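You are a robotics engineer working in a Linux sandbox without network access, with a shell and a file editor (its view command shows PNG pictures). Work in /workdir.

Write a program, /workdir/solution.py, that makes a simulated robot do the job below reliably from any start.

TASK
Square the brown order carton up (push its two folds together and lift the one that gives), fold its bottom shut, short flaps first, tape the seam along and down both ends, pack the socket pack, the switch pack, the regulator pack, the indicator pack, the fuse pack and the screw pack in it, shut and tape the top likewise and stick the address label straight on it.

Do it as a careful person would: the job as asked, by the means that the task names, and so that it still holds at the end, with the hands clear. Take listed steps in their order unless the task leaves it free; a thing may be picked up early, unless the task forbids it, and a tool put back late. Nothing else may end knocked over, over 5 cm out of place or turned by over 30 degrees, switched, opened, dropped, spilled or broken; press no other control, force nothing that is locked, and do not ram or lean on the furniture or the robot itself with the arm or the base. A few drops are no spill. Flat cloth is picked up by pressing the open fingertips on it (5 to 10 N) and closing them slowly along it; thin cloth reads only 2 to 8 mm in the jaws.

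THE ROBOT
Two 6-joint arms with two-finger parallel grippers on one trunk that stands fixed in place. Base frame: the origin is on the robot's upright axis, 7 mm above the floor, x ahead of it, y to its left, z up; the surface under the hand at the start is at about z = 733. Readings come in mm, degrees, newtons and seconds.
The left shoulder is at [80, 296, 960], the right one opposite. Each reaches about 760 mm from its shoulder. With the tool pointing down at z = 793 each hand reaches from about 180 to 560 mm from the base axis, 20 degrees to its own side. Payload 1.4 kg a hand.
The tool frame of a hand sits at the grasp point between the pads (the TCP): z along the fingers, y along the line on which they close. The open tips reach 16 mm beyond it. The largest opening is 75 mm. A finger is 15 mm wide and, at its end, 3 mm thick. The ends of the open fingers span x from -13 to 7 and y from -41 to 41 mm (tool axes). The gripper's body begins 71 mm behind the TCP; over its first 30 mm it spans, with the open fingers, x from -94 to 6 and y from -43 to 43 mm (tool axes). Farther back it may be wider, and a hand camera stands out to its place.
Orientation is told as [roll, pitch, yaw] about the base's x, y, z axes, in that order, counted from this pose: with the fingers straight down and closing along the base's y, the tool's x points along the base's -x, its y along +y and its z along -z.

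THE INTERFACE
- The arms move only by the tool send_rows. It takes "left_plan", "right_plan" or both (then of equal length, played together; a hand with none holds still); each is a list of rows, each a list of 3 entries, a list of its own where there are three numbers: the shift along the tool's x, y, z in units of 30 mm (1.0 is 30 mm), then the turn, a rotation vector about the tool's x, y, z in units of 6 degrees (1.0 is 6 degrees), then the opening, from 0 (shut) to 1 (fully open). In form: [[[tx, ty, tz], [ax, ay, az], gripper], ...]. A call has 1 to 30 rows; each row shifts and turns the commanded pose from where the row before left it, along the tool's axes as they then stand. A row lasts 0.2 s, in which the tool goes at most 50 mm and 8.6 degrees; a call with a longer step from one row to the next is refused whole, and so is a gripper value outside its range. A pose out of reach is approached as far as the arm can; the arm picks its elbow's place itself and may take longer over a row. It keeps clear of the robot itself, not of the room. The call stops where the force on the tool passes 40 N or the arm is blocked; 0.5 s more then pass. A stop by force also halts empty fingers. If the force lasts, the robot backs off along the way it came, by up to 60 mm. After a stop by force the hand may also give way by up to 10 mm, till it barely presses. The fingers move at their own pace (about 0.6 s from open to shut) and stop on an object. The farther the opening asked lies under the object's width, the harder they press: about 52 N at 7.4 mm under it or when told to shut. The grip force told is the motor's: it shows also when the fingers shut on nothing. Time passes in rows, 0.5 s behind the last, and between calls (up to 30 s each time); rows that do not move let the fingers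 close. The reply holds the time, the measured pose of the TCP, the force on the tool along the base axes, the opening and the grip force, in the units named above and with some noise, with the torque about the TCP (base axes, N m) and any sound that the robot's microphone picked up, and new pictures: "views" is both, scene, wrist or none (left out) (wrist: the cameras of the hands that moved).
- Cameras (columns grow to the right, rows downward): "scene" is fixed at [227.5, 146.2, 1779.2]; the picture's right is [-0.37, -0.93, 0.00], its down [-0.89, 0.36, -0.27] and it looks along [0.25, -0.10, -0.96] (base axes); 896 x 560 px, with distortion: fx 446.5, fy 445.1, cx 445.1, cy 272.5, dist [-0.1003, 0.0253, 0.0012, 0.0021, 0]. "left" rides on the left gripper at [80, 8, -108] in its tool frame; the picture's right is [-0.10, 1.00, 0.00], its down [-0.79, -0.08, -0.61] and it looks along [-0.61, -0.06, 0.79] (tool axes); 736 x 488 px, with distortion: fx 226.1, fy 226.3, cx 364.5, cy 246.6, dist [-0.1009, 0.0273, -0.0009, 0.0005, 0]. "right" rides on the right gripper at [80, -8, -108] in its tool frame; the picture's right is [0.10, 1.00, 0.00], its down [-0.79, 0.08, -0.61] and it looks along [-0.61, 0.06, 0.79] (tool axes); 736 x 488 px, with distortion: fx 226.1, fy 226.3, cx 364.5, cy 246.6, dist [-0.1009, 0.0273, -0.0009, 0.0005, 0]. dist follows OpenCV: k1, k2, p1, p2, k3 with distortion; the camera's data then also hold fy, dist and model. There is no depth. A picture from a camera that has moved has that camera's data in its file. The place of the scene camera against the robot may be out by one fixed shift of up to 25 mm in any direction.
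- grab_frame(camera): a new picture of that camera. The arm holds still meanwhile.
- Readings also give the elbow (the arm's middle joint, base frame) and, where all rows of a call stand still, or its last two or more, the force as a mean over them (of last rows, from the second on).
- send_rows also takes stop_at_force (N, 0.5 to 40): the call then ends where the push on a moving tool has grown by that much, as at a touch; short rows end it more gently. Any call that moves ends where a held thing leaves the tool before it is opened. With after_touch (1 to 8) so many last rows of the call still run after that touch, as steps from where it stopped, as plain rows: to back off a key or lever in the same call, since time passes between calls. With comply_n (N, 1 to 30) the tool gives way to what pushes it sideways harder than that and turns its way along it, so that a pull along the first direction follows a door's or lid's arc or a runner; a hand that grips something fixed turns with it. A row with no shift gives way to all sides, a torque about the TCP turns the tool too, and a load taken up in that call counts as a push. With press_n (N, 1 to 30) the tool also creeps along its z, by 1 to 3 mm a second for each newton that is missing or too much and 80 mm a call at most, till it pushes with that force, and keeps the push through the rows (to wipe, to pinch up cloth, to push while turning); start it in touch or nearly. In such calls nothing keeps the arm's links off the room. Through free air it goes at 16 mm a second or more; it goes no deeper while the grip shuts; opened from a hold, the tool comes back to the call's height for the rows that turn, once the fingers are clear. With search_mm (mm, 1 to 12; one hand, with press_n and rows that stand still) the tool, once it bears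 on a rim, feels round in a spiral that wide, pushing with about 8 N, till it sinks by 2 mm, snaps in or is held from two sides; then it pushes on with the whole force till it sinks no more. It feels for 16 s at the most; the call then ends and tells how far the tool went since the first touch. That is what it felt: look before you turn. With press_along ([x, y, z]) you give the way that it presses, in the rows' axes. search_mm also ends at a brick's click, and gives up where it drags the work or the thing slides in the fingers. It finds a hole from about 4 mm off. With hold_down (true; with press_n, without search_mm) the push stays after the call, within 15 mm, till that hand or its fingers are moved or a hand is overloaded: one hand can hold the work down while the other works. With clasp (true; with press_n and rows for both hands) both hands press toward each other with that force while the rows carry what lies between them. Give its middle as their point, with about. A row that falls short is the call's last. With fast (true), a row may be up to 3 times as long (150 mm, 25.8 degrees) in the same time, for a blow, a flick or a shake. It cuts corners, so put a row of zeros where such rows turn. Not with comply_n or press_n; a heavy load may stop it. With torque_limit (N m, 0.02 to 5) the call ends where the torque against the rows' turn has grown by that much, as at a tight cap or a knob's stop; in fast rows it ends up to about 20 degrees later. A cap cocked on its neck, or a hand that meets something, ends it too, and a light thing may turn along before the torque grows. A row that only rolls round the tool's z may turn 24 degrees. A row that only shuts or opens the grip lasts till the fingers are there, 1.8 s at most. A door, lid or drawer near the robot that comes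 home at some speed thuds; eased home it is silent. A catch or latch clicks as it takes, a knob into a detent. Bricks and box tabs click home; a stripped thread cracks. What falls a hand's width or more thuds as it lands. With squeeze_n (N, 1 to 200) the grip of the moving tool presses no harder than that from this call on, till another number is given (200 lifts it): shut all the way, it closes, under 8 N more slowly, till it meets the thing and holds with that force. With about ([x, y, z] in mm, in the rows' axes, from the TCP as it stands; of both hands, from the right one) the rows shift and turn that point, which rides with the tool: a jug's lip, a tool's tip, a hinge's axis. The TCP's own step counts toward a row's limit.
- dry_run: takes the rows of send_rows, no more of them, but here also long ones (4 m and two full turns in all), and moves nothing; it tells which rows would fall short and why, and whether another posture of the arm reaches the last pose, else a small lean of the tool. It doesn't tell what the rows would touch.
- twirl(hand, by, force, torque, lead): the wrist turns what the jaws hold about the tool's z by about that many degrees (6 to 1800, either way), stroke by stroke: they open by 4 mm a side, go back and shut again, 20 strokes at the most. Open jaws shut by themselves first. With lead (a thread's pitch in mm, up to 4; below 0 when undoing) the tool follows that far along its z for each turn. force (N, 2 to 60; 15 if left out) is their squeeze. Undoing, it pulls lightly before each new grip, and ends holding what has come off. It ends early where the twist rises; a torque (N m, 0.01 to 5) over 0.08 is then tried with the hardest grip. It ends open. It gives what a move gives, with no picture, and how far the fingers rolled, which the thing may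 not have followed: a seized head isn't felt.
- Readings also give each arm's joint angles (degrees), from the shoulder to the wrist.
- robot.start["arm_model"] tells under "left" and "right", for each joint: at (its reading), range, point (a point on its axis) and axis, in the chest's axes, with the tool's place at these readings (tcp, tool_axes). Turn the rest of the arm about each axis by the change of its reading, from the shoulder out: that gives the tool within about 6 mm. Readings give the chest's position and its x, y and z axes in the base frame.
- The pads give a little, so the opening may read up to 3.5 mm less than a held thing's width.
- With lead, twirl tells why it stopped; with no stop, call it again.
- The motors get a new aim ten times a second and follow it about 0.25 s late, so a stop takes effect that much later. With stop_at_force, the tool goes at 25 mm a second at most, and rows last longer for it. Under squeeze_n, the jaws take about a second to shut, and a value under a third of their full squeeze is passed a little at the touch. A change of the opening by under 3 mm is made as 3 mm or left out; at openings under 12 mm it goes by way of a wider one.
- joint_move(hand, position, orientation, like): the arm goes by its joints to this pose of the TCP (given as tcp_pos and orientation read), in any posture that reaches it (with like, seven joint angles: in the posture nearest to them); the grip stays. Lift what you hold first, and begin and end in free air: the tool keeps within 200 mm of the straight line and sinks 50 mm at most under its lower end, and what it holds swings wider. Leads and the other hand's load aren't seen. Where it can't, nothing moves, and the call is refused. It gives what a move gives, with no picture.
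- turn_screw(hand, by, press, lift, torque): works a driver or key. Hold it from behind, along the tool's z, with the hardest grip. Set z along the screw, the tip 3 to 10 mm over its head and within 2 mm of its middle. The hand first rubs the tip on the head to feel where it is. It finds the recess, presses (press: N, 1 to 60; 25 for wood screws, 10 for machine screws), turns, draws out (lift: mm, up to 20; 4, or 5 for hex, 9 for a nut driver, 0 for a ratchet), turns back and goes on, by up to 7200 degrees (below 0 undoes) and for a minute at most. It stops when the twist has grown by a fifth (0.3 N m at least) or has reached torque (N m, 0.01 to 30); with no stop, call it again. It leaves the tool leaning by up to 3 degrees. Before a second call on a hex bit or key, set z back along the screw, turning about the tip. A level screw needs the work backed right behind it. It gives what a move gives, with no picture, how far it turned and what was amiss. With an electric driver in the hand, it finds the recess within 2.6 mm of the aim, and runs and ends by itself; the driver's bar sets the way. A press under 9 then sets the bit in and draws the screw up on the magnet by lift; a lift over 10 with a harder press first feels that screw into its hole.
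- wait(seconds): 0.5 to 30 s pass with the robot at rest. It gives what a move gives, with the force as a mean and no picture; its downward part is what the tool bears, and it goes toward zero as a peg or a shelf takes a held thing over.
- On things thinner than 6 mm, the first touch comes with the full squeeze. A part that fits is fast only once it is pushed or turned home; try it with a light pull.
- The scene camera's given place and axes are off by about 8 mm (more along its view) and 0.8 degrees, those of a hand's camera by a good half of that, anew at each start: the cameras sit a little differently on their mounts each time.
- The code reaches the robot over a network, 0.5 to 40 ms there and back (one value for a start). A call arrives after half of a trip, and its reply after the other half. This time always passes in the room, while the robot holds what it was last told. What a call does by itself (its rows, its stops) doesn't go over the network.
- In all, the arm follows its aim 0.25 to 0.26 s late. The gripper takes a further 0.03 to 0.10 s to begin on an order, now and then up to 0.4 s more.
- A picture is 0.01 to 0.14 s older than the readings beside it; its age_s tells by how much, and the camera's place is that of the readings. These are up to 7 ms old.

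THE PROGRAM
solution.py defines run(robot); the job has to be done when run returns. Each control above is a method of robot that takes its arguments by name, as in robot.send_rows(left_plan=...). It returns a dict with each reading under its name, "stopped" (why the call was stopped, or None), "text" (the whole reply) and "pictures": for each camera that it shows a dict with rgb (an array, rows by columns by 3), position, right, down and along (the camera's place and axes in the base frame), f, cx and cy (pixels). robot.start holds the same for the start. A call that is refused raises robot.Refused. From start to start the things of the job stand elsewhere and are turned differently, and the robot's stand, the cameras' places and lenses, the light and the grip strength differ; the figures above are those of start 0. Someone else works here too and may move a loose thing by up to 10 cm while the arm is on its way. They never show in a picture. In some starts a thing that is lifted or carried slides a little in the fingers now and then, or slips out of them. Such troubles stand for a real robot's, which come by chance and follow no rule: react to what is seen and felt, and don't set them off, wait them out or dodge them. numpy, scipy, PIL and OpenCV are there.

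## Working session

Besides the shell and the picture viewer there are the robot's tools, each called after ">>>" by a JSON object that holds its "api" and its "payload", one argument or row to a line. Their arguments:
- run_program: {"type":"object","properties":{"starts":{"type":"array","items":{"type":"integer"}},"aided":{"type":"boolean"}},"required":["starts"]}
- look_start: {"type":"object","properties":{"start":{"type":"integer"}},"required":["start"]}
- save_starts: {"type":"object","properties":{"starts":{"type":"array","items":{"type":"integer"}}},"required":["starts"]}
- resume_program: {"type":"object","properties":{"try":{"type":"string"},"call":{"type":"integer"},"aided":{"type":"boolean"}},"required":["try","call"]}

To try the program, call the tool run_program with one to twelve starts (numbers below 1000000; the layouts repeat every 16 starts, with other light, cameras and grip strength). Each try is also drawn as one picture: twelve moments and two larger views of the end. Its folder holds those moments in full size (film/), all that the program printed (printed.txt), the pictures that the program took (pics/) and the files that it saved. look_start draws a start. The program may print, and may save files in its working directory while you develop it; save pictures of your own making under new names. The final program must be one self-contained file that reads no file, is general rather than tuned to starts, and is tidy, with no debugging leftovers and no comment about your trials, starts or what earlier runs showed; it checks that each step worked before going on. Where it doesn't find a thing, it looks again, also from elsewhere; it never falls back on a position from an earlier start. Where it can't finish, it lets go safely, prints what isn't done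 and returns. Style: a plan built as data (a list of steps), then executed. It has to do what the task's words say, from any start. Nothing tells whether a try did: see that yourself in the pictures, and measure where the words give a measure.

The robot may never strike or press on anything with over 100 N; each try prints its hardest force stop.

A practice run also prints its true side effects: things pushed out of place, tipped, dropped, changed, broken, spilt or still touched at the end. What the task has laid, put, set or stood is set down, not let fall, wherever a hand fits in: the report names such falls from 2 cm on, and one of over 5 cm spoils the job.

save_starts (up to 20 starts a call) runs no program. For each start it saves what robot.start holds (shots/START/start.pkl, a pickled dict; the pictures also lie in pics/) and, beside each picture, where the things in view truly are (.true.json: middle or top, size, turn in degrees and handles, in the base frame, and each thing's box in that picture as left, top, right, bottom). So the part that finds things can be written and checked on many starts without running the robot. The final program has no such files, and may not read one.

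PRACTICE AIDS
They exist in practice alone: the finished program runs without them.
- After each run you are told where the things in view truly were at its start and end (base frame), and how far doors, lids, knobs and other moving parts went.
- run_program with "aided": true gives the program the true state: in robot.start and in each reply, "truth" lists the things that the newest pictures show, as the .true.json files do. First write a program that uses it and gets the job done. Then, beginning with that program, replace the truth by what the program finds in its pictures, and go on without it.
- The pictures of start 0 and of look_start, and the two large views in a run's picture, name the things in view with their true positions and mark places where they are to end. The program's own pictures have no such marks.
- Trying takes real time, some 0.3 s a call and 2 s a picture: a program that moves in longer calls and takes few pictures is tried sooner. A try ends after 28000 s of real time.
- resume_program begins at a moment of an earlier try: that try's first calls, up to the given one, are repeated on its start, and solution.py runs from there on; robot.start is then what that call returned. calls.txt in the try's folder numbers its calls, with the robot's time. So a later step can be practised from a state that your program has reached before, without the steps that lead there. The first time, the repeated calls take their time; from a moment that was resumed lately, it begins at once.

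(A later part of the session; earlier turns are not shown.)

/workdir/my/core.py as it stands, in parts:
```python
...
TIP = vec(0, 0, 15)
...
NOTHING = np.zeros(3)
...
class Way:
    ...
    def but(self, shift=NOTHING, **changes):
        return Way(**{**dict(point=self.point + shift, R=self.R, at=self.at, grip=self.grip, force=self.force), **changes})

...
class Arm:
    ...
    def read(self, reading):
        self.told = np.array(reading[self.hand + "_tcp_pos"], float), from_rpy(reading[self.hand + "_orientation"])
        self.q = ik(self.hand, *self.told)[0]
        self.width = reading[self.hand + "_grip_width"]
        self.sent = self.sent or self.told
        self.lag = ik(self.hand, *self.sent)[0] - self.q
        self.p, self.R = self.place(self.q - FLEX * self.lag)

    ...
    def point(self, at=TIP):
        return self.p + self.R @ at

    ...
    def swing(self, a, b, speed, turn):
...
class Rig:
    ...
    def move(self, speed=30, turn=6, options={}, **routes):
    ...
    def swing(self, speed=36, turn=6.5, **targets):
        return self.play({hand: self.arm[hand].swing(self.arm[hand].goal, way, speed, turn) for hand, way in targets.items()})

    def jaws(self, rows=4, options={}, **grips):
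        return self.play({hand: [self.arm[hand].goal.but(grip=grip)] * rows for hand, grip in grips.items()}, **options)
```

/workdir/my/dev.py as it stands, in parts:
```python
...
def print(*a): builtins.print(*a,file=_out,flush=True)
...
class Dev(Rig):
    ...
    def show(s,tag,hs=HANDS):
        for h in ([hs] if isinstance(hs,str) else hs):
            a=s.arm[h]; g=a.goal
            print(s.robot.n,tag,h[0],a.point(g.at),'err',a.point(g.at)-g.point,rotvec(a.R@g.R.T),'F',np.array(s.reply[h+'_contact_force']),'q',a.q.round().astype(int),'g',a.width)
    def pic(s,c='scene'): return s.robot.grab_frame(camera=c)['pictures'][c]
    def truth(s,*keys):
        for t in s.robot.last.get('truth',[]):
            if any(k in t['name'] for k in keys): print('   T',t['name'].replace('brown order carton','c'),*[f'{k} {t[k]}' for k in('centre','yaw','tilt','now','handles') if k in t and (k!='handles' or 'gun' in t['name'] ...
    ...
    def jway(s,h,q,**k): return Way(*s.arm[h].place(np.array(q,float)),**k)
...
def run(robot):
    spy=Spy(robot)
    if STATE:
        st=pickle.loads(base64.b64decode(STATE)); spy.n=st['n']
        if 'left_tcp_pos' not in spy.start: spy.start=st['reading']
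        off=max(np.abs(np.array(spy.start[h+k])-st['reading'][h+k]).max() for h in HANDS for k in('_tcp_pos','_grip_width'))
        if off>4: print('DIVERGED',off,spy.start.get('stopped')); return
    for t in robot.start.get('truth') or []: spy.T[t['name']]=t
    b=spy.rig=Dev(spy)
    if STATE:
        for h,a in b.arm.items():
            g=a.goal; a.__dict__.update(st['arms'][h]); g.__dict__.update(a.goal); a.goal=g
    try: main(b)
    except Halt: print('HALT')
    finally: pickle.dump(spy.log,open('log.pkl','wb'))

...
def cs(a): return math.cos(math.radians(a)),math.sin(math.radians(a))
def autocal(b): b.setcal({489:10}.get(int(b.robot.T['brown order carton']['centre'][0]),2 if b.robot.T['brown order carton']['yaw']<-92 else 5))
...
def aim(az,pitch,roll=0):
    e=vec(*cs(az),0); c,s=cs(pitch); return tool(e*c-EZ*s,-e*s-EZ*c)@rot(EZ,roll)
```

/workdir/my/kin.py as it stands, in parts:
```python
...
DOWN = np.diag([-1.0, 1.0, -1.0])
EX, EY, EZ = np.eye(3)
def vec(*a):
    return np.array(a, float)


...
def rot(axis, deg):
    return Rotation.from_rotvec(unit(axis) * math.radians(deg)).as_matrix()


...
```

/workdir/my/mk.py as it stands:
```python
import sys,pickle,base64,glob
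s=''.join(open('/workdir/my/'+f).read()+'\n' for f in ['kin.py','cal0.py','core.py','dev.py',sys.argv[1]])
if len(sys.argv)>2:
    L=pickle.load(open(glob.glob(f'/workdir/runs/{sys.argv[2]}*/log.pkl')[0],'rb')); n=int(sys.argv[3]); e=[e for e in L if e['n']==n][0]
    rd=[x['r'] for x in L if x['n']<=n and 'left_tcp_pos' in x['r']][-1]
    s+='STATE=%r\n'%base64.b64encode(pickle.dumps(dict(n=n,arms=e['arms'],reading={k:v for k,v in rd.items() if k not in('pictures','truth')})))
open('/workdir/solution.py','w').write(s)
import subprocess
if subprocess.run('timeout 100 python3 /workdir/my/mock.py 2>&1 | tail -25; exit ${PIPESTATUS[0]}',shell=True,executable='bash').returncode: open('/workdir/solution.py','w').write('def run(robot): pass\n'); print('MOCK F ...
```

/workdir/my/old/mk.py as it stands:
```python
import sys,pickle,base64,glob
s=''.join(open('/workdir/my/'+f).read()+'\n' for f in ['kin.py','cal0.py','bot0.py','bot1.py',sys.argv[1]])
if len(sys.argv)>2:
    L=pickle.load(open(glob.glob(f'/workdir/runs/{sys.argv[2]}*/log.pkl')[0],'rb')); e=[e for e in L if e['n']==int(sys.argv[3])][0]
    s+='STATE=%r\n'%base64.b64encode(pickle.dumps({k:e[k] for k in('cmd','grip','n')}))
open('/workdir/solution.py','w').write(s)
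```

```bash
cd /workdir/my; cat cal0.py | cut -c1-1500; echo; cat an6.py; cat o10.txt | tail -20; cat cam.py; cat an4.py
```

```text
CAL={(10, 'left'): {'off': [-0.292, -0.258, 0.345, 0.144, -0.932, -0.797], 'mount': [2.765, 1.116, -0.505, 0.099, 0.104, 0.047], 'base': [5.149, -0.089, 2.777, 0.042, -0.526, 0.0], 'sag': [0.0, 0.054, 0.067, 0.54, 1.017, 0.0], 'dir': [-0.063, -0.061, -0.025, -0.008, -0.001, -0.096]}, (10, 'right'): {'off': [0.416, 0.54, 1.096, -4.568, 0.488, 3.252], 'mount': [-1.857, 8.084, 2.096, -0.219, -0.156, 0.047], 'base': [-14.506, -4.263, 3.174, -0.044, -1.175, 0.0], 'sag': [0.0, 0.044, -0.123, 0.677, 1.119, 0.0], 'dir': [-0.104, -0.028, -0.063, -0.023, -0.012, -0.157]}, (2, 'left'): {'off': [0.172, 1.598, 0.114, 1.488, 0.119, -1.279], 'mount': [2.178, 3.085, 3.339, 0.194, 0.074, 0.043], 'base': [7.597, -0.249, 5.757, 0.066, -0.875, -0.0], 'sag': [0.0, -0.032, -0.022, 0.941, 0.803, 0.0], 'dir': [-0.187, -0.03, 0.007, 0.016, -0.099, -0.163]}, (2, 'right'): {'off': [0.159, 0.551, 0.152, -2.469, 0.106, -1.476], 'mount': [0.046, -0.587, -2.15, -0.132, -0.15, -0.056], 'base': [-7.044, -0.814, 2.169, -0.049, -0.614, 0.0], 'sag': [0.0, 0.025, 0.021, 0.432, 0.623, 0.0], 'dir': [-0.174, -0.039, -0.011, 0.042, -0.042, -0.085]}, (5, 'left'): {'off': [0.757, 0.95, -1.044, 2.28, 2.251, -1.2], 'mount': [-3.35, 1.04, 12.687, 0.07, -0.188, 0.044], 'base': [8.724, -2.127, 0.336, -0.154, -0.955, -0.0], 'sag': [0.0, 0.028, 0.13, 0.54, 0.972, 0.0], 'dir': [-0.15, -0.043, 0.011, -0.034, -0.061, -0.008]}, (5, 'right'): {'off': [-0.264, -2.298, 3.163, -8.05, -1.062, 0.708], 'mount': [5.197, 3.052, -3.847, 0

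from an5 import *
GR={'off':[3]*6,'mount':[10]*3+[.6]*3,'base':[8,8,8,1,1,0],'f':[3,2,2],'sag':[0,.3,.3,1,1,0],'play':[0,.5,0,.5,.5,0],'dir':[.5]*6,'gain':[1]*6,'quad':[1]*6}
for st in (10,2,5):
  O=pickle.load(open(f'm{st}.pkl','rb'))
  for c in('left','right'):
    E=[o for o in O if o[0]==c]
    Q=[np.delete(e['last'][c+'_joint angles'],2) for _,e,p,M in E]
    G=[grav(c,q) for q in Q]
    DQ=[np.sign(ik(c,*e['cmd'][c])[0]-q) for (_,e,p,M),q in zip(E,Q)]
    for names in sys.argv[1:]:
      names=['off','mount']+names.split(',')
      sig=np.concatenate([GR[n] for n in names])+1e-3
      def un(x):
        d={n:np.zeros(len(v)) for n,v in GR.items()}; k=0
        for n in names: d[n]=x[k:k+len(GR[n])]; k+=len(GR[n])
        return d
      def f(x):
        o=[]; u=un(x)
        for (_,e,p,M),g,dq,q in zip(E,G,DQ,Q):
            qq=np.radians(q-[20,15,100,55,85,0])
            y=np.r_[u['off']+u['sag']*g+u['play']*np.tanh(g/.05)+u['dir']*dq+u['gain']*qq+u['quad']*qq**2,u['mount']]
            d=modelcam(e,c,p,y); d['f']+=u['f'][0]; d['fy']+=u['f'][0]; d['cx']+=u['f'][1]; d['cy']+=u['f'][2]
            b=u['base']; d=moved(d,np.r_[b[:3]+(from_rotvec(b[3:])-np.eye(3))@(d['position']-[60,300*SIDE[c],900]),b[3:]])
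            o.append(res(d,M))
        return np.concatenate(o+[x/sig])
      x,r,sd=gn(f,np.zeros(len(sig)),7,npri=len(sig))
      with np.printoptions(precision=2): print(st,c,np.median(abs(r)).round(3),*[f'{n} {un(x)[n]}' for n in names])
61 146 resid [-12.3   5.9  -3.8] [-0.6 -1.1 -0.1] 0.44 total rot [-0.9 -2.  -1.7] tcp [-1.2  8.3 -0.9] [24.5 43.7 75.3 49.3 33.4 94.8]
64 87 resid [-10.3  -0.7   0.9] [-0.1 -0.6 -0.6] 0.38 total rot [ 2.2 -1.2 -2.6] tcp [-11.7   2.7   7.1] [ 54.9   7.  110.7  43.   87.2 -84.7]
66 191 resid [-16.8   9.4   1.9] [-1.3 -1.1 -1.2] 0.42 total rot [ 1.5 -3.  -2.9] tcp [-15.4  17.5  11.8] [ 23.4   6.3 108.9  29.2  81.9  -8.4]
68 90 resid [-18.5   0.1  -1.4] [-0.4 -1.7 -0.3] 0.31 total rot [-1.7 -3.  -1.9] tcp [-2.6 -1.1 -1.6] [  6.   22.5 110.   56.4  46.2  87.4]
70 186 resid [-15.9   0.4  -0.3] [-0.4 -1.7 -1. ] 0.32 total rot [-0.9 -2.2 -2. ] tcp [-10.5  -0.6   0.5] [  9.   19.6  97.2  71.1  49.2 -90.1]
72 185 resid [-8.1  4.3 -1.9] [-0.3 -0.9 -0.4] 0.42 total rot [ 0.8 -1.8 -2.3] tcp [-0.3  8.5  8.1] [29.  11.4 93.9 48.3 45.  62.1]
74 181 resid [-12.3   5.7   2.2] [-0.3 -0.7 -1.1] 0.42 total rot [ 1.  -1.8 -2.9] tcp [-6.3  8.7 13.1] [ 16.3  11.6 104.8  36.   48.5  33.6]
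76 125 resid [-12.5   1.2  -4. ] [ 0.2 -1.2 -0.4] 0.33 total rot [ 4.2 -4.  -2.2] tcp [-10.   16.1  12.1] [ 56.5  13.5  75.1  68.1 120.1 102. ]
78 165 resid [-19.7   5.7   2.2] [-0.9 -1.4 -0.9] 0.3 total rot [-0.8 -2.2 -2.4] tcp [-12.    6.7   7.3] [  5.9  15.6 106.   59.3  44.  -14.4]
80 221 resid [-15.   -3.   -6.5] [ 0.6 -1.6 -0.9] 0.33 total rot [ 3.3 -2.7 -3. ] tcp [-14.5   0.8   1.8] [  43.3    7.6  108.7   36.5   98.6 -104.5]
83 191 resid [-11.1   5.1   2.4] [-0.6 -0.9 -0.5] 0.36 total rot [ 0.3 -2.2 -2.6] tcp [-1.3  5.8 13.4] [ 14.4   7.  104.   40.3  50.3  79.3]
85 121 resid [-10.5   9.   -3.8] [-0.6 -0.4 -1.2] 0.38 total rot [ 2.1 -2.2 -3.4] tcp [-9.3 22.7  1.5] [57.3 23.  79.2 73.8 83.5 22.1]
87 166 resid [-10.2   9.8  -0.5] [-0.6 -0.8 -0.6] 0.39 total rot [ 1.8 -2.7 -2.9] tcp [-3.9 19.3 10.7] [ 37.2  -5.3 107.9  54.7  75.9  40.9]
89 164 resid [-19.3   7.8   1.8] [-0.3 -0.9 -1.4] 0.32 total rot [ 3.4 -1.7 -3.1] tcp [-21.5  16.7   9.9] [ 52.9  -7.1 122.   34.7  94.1 -12.6]
91 141 resid [-17.2   6.9   0.5] [-0.9 -1.5 -0.9] 0.36 total rot [-0.4 -2.8 -2.7] tcp [-9.2 11.8  5.2] [ 21.9  15.4  94.   71.5  55.8 -15.6]
93 151 resid [-7.   3.8  2.8] [-0.3 -0.6 -0.1] 0.29 total rot [ 0.2 -1.1 -1.7] tcp [-0.1  3.9 11. ] [ 16.5  15.8 113.6  17.6  33.4  86.6]
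95 155 resid [-20.3   4.    3.1] [-0.9 -1.3 -1.2] 0.25 total rot [-0.2 -2.7 -3.1] tcp [-13.1   7.5   9.7] [  9.8  13.7 108.6  49.7  59.2 -21.7]
97 180 resid [-9.4  5.1  1.7] [-0.6 -0.9 -0.9] 0.38 total rot [ 1.7 -2.7 -2.8] tcp [-5.2 12.5 13.9] [ 25.    2.9 118.3  29.   72.4  22.2]
99 168 resid [-8.2 -1.  -4.5] [-0.  -1.1 -0.1] 0.42 total rot [-0.  -2.5 -2.2] tcp [4.5 0.2 2.9] [ 12.1  19.4 107.3  37.3  49.7  94.5]
101 184 resid [-7.5 -0.8 -6.6] [ 0.2 -0.9 -0.4] 0.46 total rot [ 1.8 -3.3 -2.9] tcp [3.3 9.4 5.4] [ 37.1  38.2  59.8  64.1  79.9 104. ]
import numpy as np, cv2, json, pickle
def camK(p):
    return np.array([[p['f'],0,p['cx']],[0,p.get('fy',p['f']),p['cy']],[0,0,1.]]), np.array(p.get('dist',[0]*5),float)
def camR(p): return np.array([p['right'],p['down'],p['along']],float)
def project(p,P):
    P=np.asarray(P,float); X=(P-np.array(p['position']))@camR(p).T
    z=np.maximum(X[...,2],1e-3); x=X[...,0]/z; y=X[...,1]/z
    k1,k2,p1,p2,k3=p['dist']; r2=x*x+y*y; s=1+k1*r2+k2*r2*r2+k3*r2**3
    xd=x*s+2*p1*x*y+p2*(r2+2*x*x); yd=y*s+p1*(r2+2*y*y)+2*p2*x*y
    return np.stack([p['f']*xd+p['cx'],p['fy']*yd+p['cy']],-1)
def ortho(p,z,x0=100,x1=1000,y0=-750,y1=750,res=2):
    xs=np.arange(x1,x0,-res); ys=np.arange(y1,y0,-res)
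    X,Y=np.meshgrid(xs,ys,indexing='ij')
    uv=project(p,np.stack([X,Y,np.full_like(X,z,dtype=float)],-1)).astype(np.float32)
    return cv2.remap(p['rgb'],uv[...,0],uv[...,1],cv2.INTER_LINEAR)
def truth(i):
    T={}
    for c in ['scene','right','left']:
        for t in json.load(open(f'/workdir/shots/{i}/pics/000_{c}.true.json'))['things']: T[t['name']]=t
    return T
def start(i): return pickle.load(open(f'/workdir/shots/{i}/start.pkl','rb'))
def plane(p,O,U,V,u0,u1,v0,v1,k=3,grid=20):
    us=np.arange(u0,u1,1/k); vs=np.arange(v1,v0,-1/k)
    A,B=np.meshgrid(us,vs)
    uv=project(p,O+A[...,None]*U+B[...,None]*V).astype(np.float32)
    im=cv2.remap(p['rgb'],uv[...,0],uv[...,1],cv2.INTER_CUBIC); im=(255*(im/255)**.75).astype(np.uint8); g=im.copy()
    for u in range(-(-u0//grid)*grid,u1,grid):
        cv2.line(g,(int((u-u0)*k),0),(int((u-u0)*k),5000),(0,255,255),1); cv2.putText(im,str(u),(int((u-u0)*k)+1,10),0,.35,(0,0,255))
    for v in range(-(-v0//grid)*grid,v1,grid):
        cv2.line(g,(0,int((v1-v)*k)),(5000,int((v1-v)*k)),(0,255,255),1); cv2.putText(im,str(v),(0,int((v1-v)*k)-1),0,.35,(0,0,255))
    return cv2.addWeighted(im,.8,g,.2,0)
def stack(rows,f='/workdir/my/m.png'):
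    from PIL import Image
    def hs(r):
        h=max(i.shape[0] for i in r); return np.hstack([np.pad(i,((0,h-i.shape[0]),(0,2),(0,0))) for i in r])
    R=[hs(r) for r in rows]; w=max(r.shape[1] for r in R)
    Image.fromarray(np.vstack([np.pad(r,((0,2),(0,w-r.shape[1]),(0,0))) for r in R])).save(f)
from an1 import *
from scipy.ndimage import map_coordinates
def balance(rgb):
    f=rgb.astype(np.float32); s=f[::4,::4].reshape(-1,3); s=s[(s.max(1)<245)&(s.min(1)>25)]
    l=np.log(s); l-=l.mean(1,keepdims=True); m=np.median(l,0)
    return f/np.exp(m)
def prep(p):
    f=cv2.GaussianBlur(balance(p['rgb']),(0,0),.6); hsv=cv2.cvtColor(f/255,cv2.COLOR_RGB2HSV); h=(hsv[...,0]+40)%360-40; s=hsv[...,1]; v=hsv[...,2]
    p['f3']=f
    p['cls']={'carton':(h>20)&(h<45)&(s>.22)&(v>.2),'socket pack':(h>95)&(h<145)&(s>.3),'regulator pack':(h>12)&(h<35)&(s>.45),'fuse pack':(h>38)&(h<60)&(s>.45),'indicator pack':(h>-20)&(h<12)&(s>.38)}
    p['dark']=v<.27
def safe_project(p,X):
    uv=project(p,X); C=(X-p['position'])@camR(p).T
    ok=(C[:,2]>20)&(np.hypot(C[:,0],C[:,1])<2.0*C[:,2]); H,W=p['rgb'].shape[:2]
    return uv,ok&(uv[:,0]>4)&(uv[:,1]>4)&(uv[:,0]<W-5)&(uv[:,1]<H-5)
def seg(a,b,inside,step=6):
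    n=max(2,int(np.linalg.norm(b-a)/step)); t=(np.arange(n)+.5)/n*.86+.07
    return a+t[:,None]*(b-a),np.tile(unit(b-a),(n,1)),np.tile(inside,(n,1))
def model(p,T):
    out=[]
    c=T['brown order carton']; a=T['brown order carton back wall']['centre']; R=rot(EZ,c['yaw']); O=np.array(c['centre']); O[2]=c['foot_top_z'][0]
    W=lambda *x:O+R@vec(*x)
    for a,b in [((45,128.5,12.5),(258,128.5,12.5)),((45,-128.5,12.5),(258,-128.5,12.5)),((260,-128,12.5),(260,128,12.5)),((-110,-125,7),(-110,125,7)),((-108,128.5,3.5),(35,128.5,3.5)),((-108,-128.5,3.5),(35,-128.5,3.5))]:
        a,b=W(*a),W(*b); o=np.cross(b-a,EZ); o*=np.sign(o@(a-O))
        if o@(p['position']-a)<0: out.append(('carton',)+seg(a,b,O,12))
    for n in ['socket pack','regulator pack','fuse pack','indicator pack']:
        X=corners(T[n]); uv,ok=safe_project(p,X)
        if not ok.all(): continue
        h=cv2.convexHull(uv.astype(np.float32),returnPoints=False).ravel()
        for i,j in zip(h,np.roll(h,1)): out.append((n,)+seg(X[i],X[j],X.mean(0),8))
    return out
def match(p,T,rad):
    o=[]
    for n,X,D,I in model(p,T):
        uv,ok=safe_project(p,X); d=project(p,X+D)-uv; N=np.stack([-d[:,1],d[:,0]],1); N/=np.linalg.norm(N,axis=1)[:,None]
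        N*=np.sign(((uv-project(p,X+(I-X)*.05))*N).sum(1))[:,None]
        t=np.arange(-rad-5,rad+5.1,.5); S=(uv[:,None]+t[None,:,None]*N[:,None]).astype(np.float32)
        g=lambda im:cv2.remap(im.astype(np.float32),S[...,0],S[...,1],cv2.INTER_LINEAR,borderMode=cv2.BORDER_REPLICATE)
        m=g(p['cls'][n]); f=g(p['f3'])
        for i in np.where(ok)[0]:
            sc=np.convolve(m[i],np.r_[-np.ones(8),0,np.ones(8)]/8,'same')[10:-10]-abs(t[10:-10])*.002; k=sc.argmax()
            if sc[k]<.8: continue
            k+=10; a=f[i,k-7:k-4].mean(0); b=f[i,k+5:k+8].mean(0)
            if b.max()<75 or (b.max()-b.min())/b.max()>.25: continue
            dd=a-b*(a@b)/(b@b); w=np.clip((f[i,k-5:k+6]-b)@dd/((a-b)@dd),0,1)
            e=t[k-5]-.25+w.sum()*.5
            o.append(np.r_[X[i],uv[i]+e*N[i],N[i]])
    return np.array(o).reshape(-1,7)
def res(p,M): return ((project(p,M[:,:3])-M[:,3:5])*M[:,5:]).sum(1)
def modelcam(e,c,p,x):
    q=np.delete(e['last'][c+'_joint angles'],2); t0,R0=fk(c,q); t1,R1=fk(c,q+x[:6]); R=R1@from_rotvec(x[9:12])@R0.T
    d=dict(p); d['position']=t1+R1@(R0.T@(p['position']-t0)+x[6:9])
    for k in('right','down','along'): d[k]=R@p[k]
    return d
if __name__=='__main__':
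  L=pickle.load(open(sys.argv[1],'rb')); T={}
  for e in L:
    for t in e['r'].get('truth',[]): T[t['name']]=t
  OUT=[]
  for c in('left','right'):
    E=[(e,e['r']['pictures'][c]) for e in L if 'taken' in e['r'] and c in e['r']['pictures']]
    for e,p in E: prep(p)
    x=np.zeros(12); sig=np.r_[[2]*6,[5]*3,[.6]*3]
    for rad in (30,20,12,6,4):
        Ms=[match(modelcam(e,c,p,x),T,rad) for e,p in E]
        s=least_squares(lambda x:np.concatenate([res(modelcam(e,c,p,x),M) for (e,p),M in zip(E,Ms)]+[x/sig]),x,loss='soft_l1',f_scale=rad/6,x_scale=sig,max_nfev=60); x=s.x
    print(c,'joint',x[:6].round(2),'mount',x[6:],'med',np.median(abs(s.fun)))
    for e,p in E:
        p1=modelcam(e,c,p,x); y=np.zeros(6)
        for rad in (6,3):
            M=match(moved(p1,y),T,rad)
            if len(M)<60: break
            s=least_squares(lambda y:np.r_[res(moved(p1,y),M),y/[10,10,10,2,2,2]],y,loss='soft_l1',f_scale=.5); y=s.x
        else:
            tcp=np.array(e['last'][c+'_tcp_pos']); p2=moved(p1,y); D=camR(p2).T@camR(p)
            print(e['n'],len(M),'resid',y[:3],y[3:].round(2),np.median(abs(s.fun)).round(2),'total rot',rotvec(D),'tcp',p2['position']+D@(tcp-p['position'])-tcp,np.delete(e['last'][c+'_joint angles'],2))
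            OUT.append((c,{k:v for k,v in e.items() if k!='r'},{k:v for k,v in p.items() if k not in('rgb','f3','cls','dark')},M))
  pickle.dump(OUT,open(sys.argv[2],'wb'))
```

```bash
cd /workdir/my; cat > an17.py <<'E'
import pickle,glob
from kin import *
np.set_printoptions(precision=1,suppress=True,linewidth=200)
Rg=rot(EY,-15)@rot(EZ,180)@DOWN
for r in('049','050','051','052'):
    L=pickle.load(open(glob.glob(f'../runs/{r}*/log.pkl')[0],'rb'))
    for i,e in enumerate(L[:-1]):
        g=[t for t in e['r'].get('truth',[]) if 'gun' in t['name']]
        a=L[i+1]['arms']['right']
        if g and 'right_tcp_pos' in e['r'] and a['width']<25 and a['width']>15 and i%2==0:
            g=g[0]; c=Rg@a['R'].T@(vec(*g['centre'])-a['p']); h=Rg@a['R'].T@(vec(*g['handles'][0])-a['p'])
            print(r,e['n'],'h',h,'c-h',c-h,'q',a['q'].round(),'lag',a['lag'])
E
python3 an17.py
```

```text
049 130 h [29.6 -1.4  9.3] c-h [-90.1 -16.7 -23.8] q [ -4.  40.  95.  50.  89. -65.] lag [-0.4 -1.8 -0.6 -0.2 -0.8 -0.5]
049 132 h [29.5 -0.9  8.8] c-h [-90.2 -16.6 -23.6] q [ -4.  44.  97.  44.  89. -65.] lag [-0.4  1.5 -0.  -1.2  0.2 -0.3]
049 138 h [-34.5   1.7   6.3] c-h [93.5 18.2 -0.6] q [-21.  27. 105.  50.  74.  98.] lag [ 0.1 -2.2 -1.1  0.4 -4.3  0.3]
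049 140 h [-36.4  -1.    7.4] c-h [93.3 18.2 -2. ] q [ -8.  13. 100.   9.  60.  27.] lag [ 1.  -0.8 -0.3  0.8 -2.4 -1.6]
049 144 h [-38.6  -2.6   6.7] c-h [93.1 18.7 -2.5] q [  3.   7. 111.  -8.  61.   1.] lag [-0.1 -2.2 -0.8 -5.6 -0.4  0.6]
049 146 h [-38.2  -2.2   6.5] c-h [93.2 18.5 -1.6] q [  4.   7. 112.  -9.  62.   2.] lag [ 1.2 -2.1 -0.5 -2.7 -4.2  4.3]
049 148 h [-37.2  -2.7   6.2] c-h [93.2 18.6 -1.4] q [  4.   5. 107.  -3.  62.   2.] lag [ 1.2 -2.3 -2.  -2.5 -4.6  4.5]
049 152 h [-36.9  -2.4   6.4] c-h [93.  18.4 -1.3] q [ 23.  -2. 104.   7.  84. -12.] lag [ 0.4 -0.9  0.3 -0.7  1.4 -1.7]
050 134 h [27.3 -1.1 11.7] c-h [-89.5 -17.1 -24.3] q [ -3.  40.  94.  51.  89. -65.] lag [-0.7 -2.4  0.1 -0.5 -0.9 -0.4]
050 136 h [27.7 -0.8 10.6] c-h [-91.1 -16.7 -23.9] q [ -3.  44.  96.  43.  89. -65.] lag [-0.5  1.1  0.1 -0.5  0.1 -0.2]
050 142 h [-31.9   2.1   7.4] c-h [94.  17.6 -0.3] q [-21.  26. 105.  50.  74.  99.] lag [-0.  -1.9 -1.1  0.  -4.5  0.2]
050 144 h [-33.   -3.1   9.3] c-h [93.  17.8 -1.7] q [-28.  13.  93.  17.  63.  19.] lag [-0.4 -2.1 -1.7 -3.7 -2.   0.8]
050 146 h [-32.5  -3.    6.8] c-h [94.  19.4 -1.6] q [-3. 38. 54. 24. 39. -9.] lag [ 0.1 -1.  -0.9 -4.  -1.4 -0.2]
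050 148 h [-33.6  -2.5   7. ] c-h [92.9 19.7 -0.6] q [ 3. 24. 88.  1. 45. -5.] lag [ 0.8 -2.6 -0.7 -2.9 -1.6  1.7]
050 150 h [-33.2  -2.9   7. ] c-h [93.1 19.1 -0.4] q [ 3. 24. 89.  1. 45. -5.] lag [ 1.4 -2.2 -0.6 -0.3 -4.   4.4]
050 152 h [-32.7  -3.1   7.1] c-h [93.1 19.  -0.1] q [ 3. 23. 80. 10. 45. -5.] lag [ 0.9 -2.4 -1.4 -1.7 -3.7  3.3]
050 154 h [-33.   -2.6   7.5] c-h [93.1 18.7 -1.5] q [ 3. 23. 77. 13. 45. -5.] lag [ 0.6 -2.1 -1.3 -1.8 -1.6  1.3]
050 156 h [-33.8  -2.    7.5] c-h [94.3 18.3 -1.2] q [ 4. 22. 79. 15. 49. -7.] lag [ 0.6 -2.  -0.3 -2.4 -1.8  1.2]
050 158 h [-33.2  -2.4   7.1] c-h [93.4 19.1 -0.8] q [ 6. 20. 84. 13. 53. -8.] lag [ 1.3 -2.7  0.2 -1.6 -3.1  3. ]
050 160 h [-33.  -3.   7.] c-h [92.9 18.2 -1. ] q [ 13.  11.  92.  11.  64. -16.] lag [ 1.5 -2.4  0.4 -0.8 -4.9  4.8]
050 162 h [-33.   -2.8   5.8] c-h [93.1 19.1 -0. ] q [ 23.   4. 101.  10.  77. -22.] lag [ 1.9 -1.9 -0.6 -1.5 -5.7  5.4]
050 164 h [-33.4  -3.1   6. ] c-h [93.1 18.8 -1.3] q [ 33.  -1. 107.   7.  91. -28.] lag [ 2.4 -1.2 -0.4 -1.6 -7.4  5.7]
050 168 h [-34.5  -2.    5.4] c-h [93.8 18.8 -0.9] q [ 48.  -3. 111.   8. 102. -29.] lag [ 1.4 -0.6 -0.6 -6.3 -3.5  1.4]
050 170 h [-34.9  -3.6   4.1] c-h [93.2 17.6  5.5] q [ 77.  12. 111. -12. 129. -40.] lag [ 0.3 -0.3 -1.9 -2.8  1.9 -2.7]
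050 172 h [-35.   -4.1   3.9] c-h [93.5 18.1  6.1] q [ 82.  16. 105. -14. 137. -45.] lag [ 0.1 -0.4 -1.8 -2.2  1.5 -3.1]
050 174 h [-35.   -4.5   4.5] c-h [93.5 18.   5.3] q [ 84.  19. 104. -17. 143. -50.] lag [-0.  -0.1 -0.8 -2.2  0.1 -3.5]
050 176 h [-36.5  -4.1   5.9] c-h [93.5 17.1  4.6] q [ 84.  24. 108. -24. 144. -52.] lag [-0.3 -0.4 -0.2 -2.1  1.4 -3.7]
050 180 h [-36.5  -5.2   5.6] c-h [92.8 17.5  5.5] q [ 82.  21. 111. -24. 140. -47.] lag [-0.3 -2.2 -0.6 -1.   1.  -2. ]
050 182 h [-36.   -5.8   5.8] c-h [92.6 17.9  5.2] q [ 76.  12. 112. -15. 132. -36.] lag [-0.5 -2.2 -0.2 -2.2  0.5 -2.3]
050 184 h [-34.2  -3.7   4.4] c-h [93.1 18.   5. ] q [ 79.  14. 110. -16. 132. -33.] lag [ 0.3 -0.4 -2.2 -1.5  1.8 -1.6]
051 152 h [-22.1  -2.5   8.5] c-h [93.4 17.7 -2.6] q [ 3. 23. 79. 11. 45. -5.] lag [ 1.3 -1.4 -1.5 -0.1 -6.   4.4]
051 154 h [-23.2  -2.4   8.4] c-h [93.3 18.3 -3. ] q [ 4. 23. 75. 14. 45. -5.] lag [ 0.5 -2.5 -1.5 -2.7 -1.5  1.3]
051 156 h [-22.3  -2.6   7.9] c-h [93.2 19.1 -3.2] q [ 5. 20. 79. 13. 47. -4.] lag [ 0.2 -1.6 -0.6 -3.5 -0.5 -0. ]
051 158 h [-21.5  -2.5   9.3] c-h [93.3 18.7 -3.7] q [ 5. 19. 80. 12. 47. -4.] lag [ 0.4  0.   1.4  0.6  1.5 -2.9]
051 160 h [-21.7  -2.7   8.7] c-h [93.6 18.2 -2.6] q [ 14.   9.  91.   8.  59. -11.] lag [ 0.3  0.2  1.3  2.1 -0.1 -0.9]
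051 162 h [-21.3  -1.5   8.2] c-h [92.9 17.3 -2.9] q [ 23.   2.  99.   6.  71. -18.] lag [ 0.2  0.2  1.   2.8 -0.7  0.1]
052 169 h [-21.4  -3.1   7.8] c-h [92.5 17.7 -1.8] q [ 45.  -4. 107.   3.  92. -28.] lag [ 0.4 -0.4  0.5  2.5  0.8  0.3]
052 171 h [-23.1  -4.1   7.1] c-h [93.5 18.4 -2.6] q [ 75.   8. 108.  -9. 128. -44.] lag [ 0.4  0.3 -0.5 -1.9 -0.7  1.6]
052 173 h [-23.7  -3.9   7.7] c-h [93.  17.8 -2.9] q [ 81.  12. 104. -11. 133. -46.] lag [ 0.3 -0.4 -1.8 -2.1  1.5 -1.9]
052 175 h [-22.8  -3.6   7.5] c-h [93.1 18.1 -1.8] q [ 83.  15. 102. -12. 141. -47.] lag [ 0.9  0.1 -2.2 -3.2 -2.2 -3.8]
052 177 h [-25.6  -5.6   9.3] c-h [93.9 18.3 -3.2] q [ 83.  18. 105. -16. 143. -53.] lag [-0.4 -0.8  0.4 -0.9  0.9 -2.5]
052 179 h [-25.5  -5.    8.6] c-h [93.8 17.6 -2.9] q [ 83.  20. 109. -23. 144. -60.] lag [-0.2  0.7  1.2 -1.9  0.   3.9]
052 183 h [-25.3  -5.3   9.3] c-h [93.7 17.4 -2.5] q [ 77.  11. 110. -17. 137. -49.] lag [-0.5 -0.8  0.9 -0.8 -1.9  4.7]
052 185 h [-22.2  -3.9   8.9] c-h [93.8 17.1 -2.8] q [ 75.   7. 109. -15. 132. -41.] lag [ 0.4  0.6  0.7 -0.8 -2.6  4.9]
052 187 h [-16.   -4.9   8.4] c-h [94.  17.7 -2.5] q [ 79.  12. 105.  -9. 133. -32.] lag [ 0.2 -1.1 -1.1 -1.9  0.7 -2. ]
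```

```bash
cd /workdir/my; python3 - <<'E'
s=open('dev.py').read()
s=s.replace("g=a.goal; a.__dict__.update(st['arms'][h]); g.__dict__.update(a.goal); a.goal=g","g=a.goal; a.__dict__.update(st['arms'][h]); g.__dict__.update(a.goal); a.goal=g; a.read(spy.start)")
open('dev.py','w').write(s)
E
cat > e28.py <<'E'
Rg=rot(EY,-15)@rot(EZ,180)@DOWN; AT=Rg.T@vec(234-35,-31,8)
O,B=vec(500,-20,745),rot(EZ,15); V,U,_=B.T
def GW(u,z,tau,fu=0,fz=0,v=0):
    X=-EZ*cs(tau)[0]-U*cs(tau)[1]; N=np.cross(EZ,U)
    return Way(O+u*U+z*EZ+v*V,np.column_stack([X,np.cross(N,X),N])@Rg,AT,None,fu*U+fz*EZ)
def G(H,yaw,rev,up=0,grip=None,gx=35):
    R=rot(EZ,yaw); return Way(H+R@vec(gx,0,-5)+up*EZ,R@rot(EY,-15*rev)@rot(EZ,180*rev)@DOWN,grip=grip)
def fetch(b):
    A=b.arm['right']
    H=vec(495,-304,763); w=G(H,2,0,gx=30)
    b.swing(right=w.but(vec(-10,0,70),R=rot(EY,-15)@w.R,grip=.8))
    b.move(20,right=w); b.jaws(right=0)
    A.load=(4.5,vec(-85,15,0)); H=vec(410,-390,763)
    b.move(15,right=[G(vec(460,-304,763),2,0,40,gx=30),G(H,58,0,40,gx=30)]); b.move(8,right=G(H,58,0,gx=30)); A.load=(0,NOTHING); b.jaws(2,right=0); b.jaws(right=.8)
    b.move(right=G(H,58,0,70,gx=30)); b.swing(right=G(H,58,1,70))
    b.move(15,right=G(H,58,1)); b.jaws(right=0); A.load=(4.5,vec(78,-15,20))
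    b.move(15,right=G(H,58,1,100)); b.pic('right'); b.truth('gun'); b.show('up','right')
def regun(b):
    global AT
    if 'Mock' in str(b.robot.robot): return
    b.pic('right'); a=b.arm['right']; d=Rg@a.R.T@(vec(*b.robot.T['red tape gun']['centre'])-a.p); print('gun centre in hand',d)
    AT=Rg.T@(d+vec(141,-50.5,0))
GUNIN=1
def main(b):
    autocal(b); fetch(b)
    b.swing(right=b.jway('right',[-20,10,95,10,60,0]),left=b.jway('left',[-20,10,90,80,90,0])); b.swing(right=GW(-90,60,30)); regun(b)
    b.swing(left=Way(vec(430,160,780),aim(-60,55),TIP,0)); b.move(10,left=[Way(vec(430,160,742),aim(-60,55),TIP,0),Way(vec(430,160,742),aim(-60,55),TIP,0,-10*EZ)])
    def go(*ws):
        for w in ws: b.move(5,2,right=GW(*w)); print(b.robot.n,w,B.T@(b.arm['right'].point(AT)-O),'F',B.T@b.reply['right_contact_force'])
    def lay(t,v): print('--',t); go((-110,40,t,0,0,v),(-110,13,t,0,0,v),(-110,13,t,0,-5,v),*[(u,13,t,1,-5,v) for u in(-95,-80,-50)])
    def off(t,v,u=-50): go((u,13,t,0,0,v),*[(u,z,t,0,0,v) for z in(23,33,43,58,80)],(u-40,80,t,0,0,v))
    lay(0,-60); go(*[(-50,13,t,1,-5,-60) for t in(5,10,15,20,30,40,50)]); off(50,-60); b.pic()
    lay(30,0); go(*[(-50,13,t,1,-5,0) for t in(20,10,0,-10,-20,-30)]); off(-30,0); b.pic()
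    lay(10,60); go(*[(u,13,10,0,-5,60) for u in(-50,-55,-60,-70,-80)]); off(10,60,-80); b.pic()
    lay(30,-30); off(30,-30)
    lay(10,30); off(10,30); b.swing(right=b.jway('right',[-20,10,95,10,60,0])); b.pic(); b.pic('left')
E
python3 mk.py e28.py
```

```text
Traceback (most recent call last):
  File "/workdir/my/mock.py", line 41, in <module>
    try: G['run'](m)
         ~~~~~~~~^^^
  File "/workdir/solution.py", line 314, in run
    try: main(b)
         ~~~~^^^
  File "/workdir/solution.py", line 354, in main
    autocal(b); fetch(b)
    ~~~~~~~^^^
  File "/workdir/solution.py", line 321, in autocal
    def autocal(b): b.setcal({489:10}.get(int(b.robot.T['brown order carton']['centre'][0]),2 if b.robot.T['brown order carton']['yaw']<-92 else 5))
                                              ~~~~~~~~~^^^^^^^^^^^^^^^^^^^^^^
KeyError: 'brown order carton'
MOCK FAILED
```

```bash
cd /workdir/my; sed -i 's/autocal(b); fetch/b.setcal(10); fetch/' e28.py; python3 mk.py e28.py
```

```text
  mock call 1 body -10 hands 392
```

>>> {"api": "run_program", "payload": {
  "starts": [10],
  "aided": true
}}

```text
start 10: the program ran to its end; ended at 184 s after 107 calls; force stops 0; side effects: do carton left bottom is still touched; do gun is still touched; picture: runs/053_start10/film.png
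truly, at the start (base frame, mm): brown order carton middle [489.0, 69.0, 736.0], turned -88.0 degrees; socket pack middle [602.0, 272.0, 756.0], turned 158.0 degrees; brown order carton inside top [442.0, 67.0, 813.0], turned -88.0 degrees; switch pack middle [410.0, 289.0, 756.0], turned -162.0 degrees; regulator pack middle [705.0, 265.0, 755.0], turned -99.0 degrees; indicator pack middle [496.0, 355.0, 748.0], turned 168.0 degrees; fuse pack middle [696.0, 123.0, 750.0], turned -18.0 degrees; screw pack middle [704.0, 338.0, 749.0], turned 59.0 degrees; address label middle [525.0, -463.0, 810.0], turned -125.0 degrees; brown order carton back bottom flap middle [404.0, -84.0, 745.0], turned to 0.0 degrees (shut 90.0, open 0.0); brown order carton front bottom flap middle [397.0, 65.0, 736.0], turned to 0.0 degrees (shut 90.0, open 0.0); brown order carton right bottom flap middle [409.0, -119.0, 739.0], turned to -0.0 degrees (shut 90.0, open 0.0); brown order carton left bottom flap middle [400.0, 101.0, 743.0], turned to 0.0 degrees (shut 90.0, open 0.0); brown order carton back wall middle [495.0, -81.0, 745.0], turned to 178.0 degrees (shut 90.0, open 0.0); brown order carton left wall middle [487.0, 104.0, 743.0], turned to 2.0 degrees (shut 90.0, open 0.0); brown order carton back top flap middle [586.0, -77.0, 745.0], turned to 0.0 degrees (shut 90.0, open 0.0)
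truly, at the end (base frame, mm): brown order carton middle [490.0, 67.0, 736.0], turned -88.0 degrees; socket pack middle [602.0, 272.0, 756.0], turned 158.0 degrees; brown order carton inside top [443.0, 66.0, 813.0], turned -88.0 degrees; switch pack middle [410.0, 289.0, 756.0], turned -162.0 degrees; regulator pack middle [705.0, 265.0, 755.0], turned -99.0 degrees; indicator pack middle [496.0, 355.0, 748.0], turned 168.0 degrees; fuse pack middle [696.0, 123.0, 750.0], turned -18.0 degrees; screw pack middle [704.0, 338.0, 749.0], turned 59.0 degrees; address label middle [525.0, -463.0, 810.0], turned -125.0 degrees; brown order carton left bottom flap middle [402.0, 99.0, 742.0], turned to 0.2 degrees (shut 90.0, open 0.0); red tape gun middle [537.0, -400.0, 1038.0], turned 109.0 degrees; brown order carton left wall middle [489.0, 102.0, 743.0], turned to 2.0 degrees (shut 90.0, open 0.0); brown order carton front bottom flap middle [399.0, 64.0, 736.0], turned to -0.0 degrees (shut 90.0, open 0.0); brown order carton left top flap middle [577.0, 105.0, 743.0], turned to 0.0 degrees (shut 90.0, open 0.0); brown order carton front top flap middle [582.0, 70.0, 736.0], turned to -0.0 degrees (shut 90.0, open 0.0); brown order carton back bottom flap middle [404.0, -86.0, 745.0], turned to 0.0 degrees (shut 90.0, open 0.0)
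truly, parts that move: brown order carton back bottom flap turns from 90 (shut) to 0 (open) degrees: 0 at the start, 0 to 0 on the way, 0 at the end; brown order carton front bottom flap turns from 90 (shut) to 0 (open) degrees: 0 at the start, 0 to 0 on the way, -0 at the end; brown order carton right bottom flap turns from 90 (shut) to 0 (open) degrees: -0 at the start, -0 to -0 on the way, -0 at the end; brown order carton left bottom flap turns from 90 (shut) to 0 (open) degrees: 0 at the start, 0 to 0.2 on the way, 0.2 at the end; brown order carton back wall turns from 90 (shut) to 0 (open) degrees: 178 at the start, 178 to 178 on the way, 178 at the end; brown order carton left wall turns from 90 (shut) to 0 (open) degrees: 2 at the start, 2 to 2 on the way, 2 at the end; brown order carton back top flap turns from 90 (shut) to 0 (open) degrees: 0 at the start, 0 to 0.5 on the way, 0.5 at the end; brown order carton front top flap turns from 90 (shut) to 0 (open) degrees: 0 at the start, 0 to 0 on the way, -0 at the end
```

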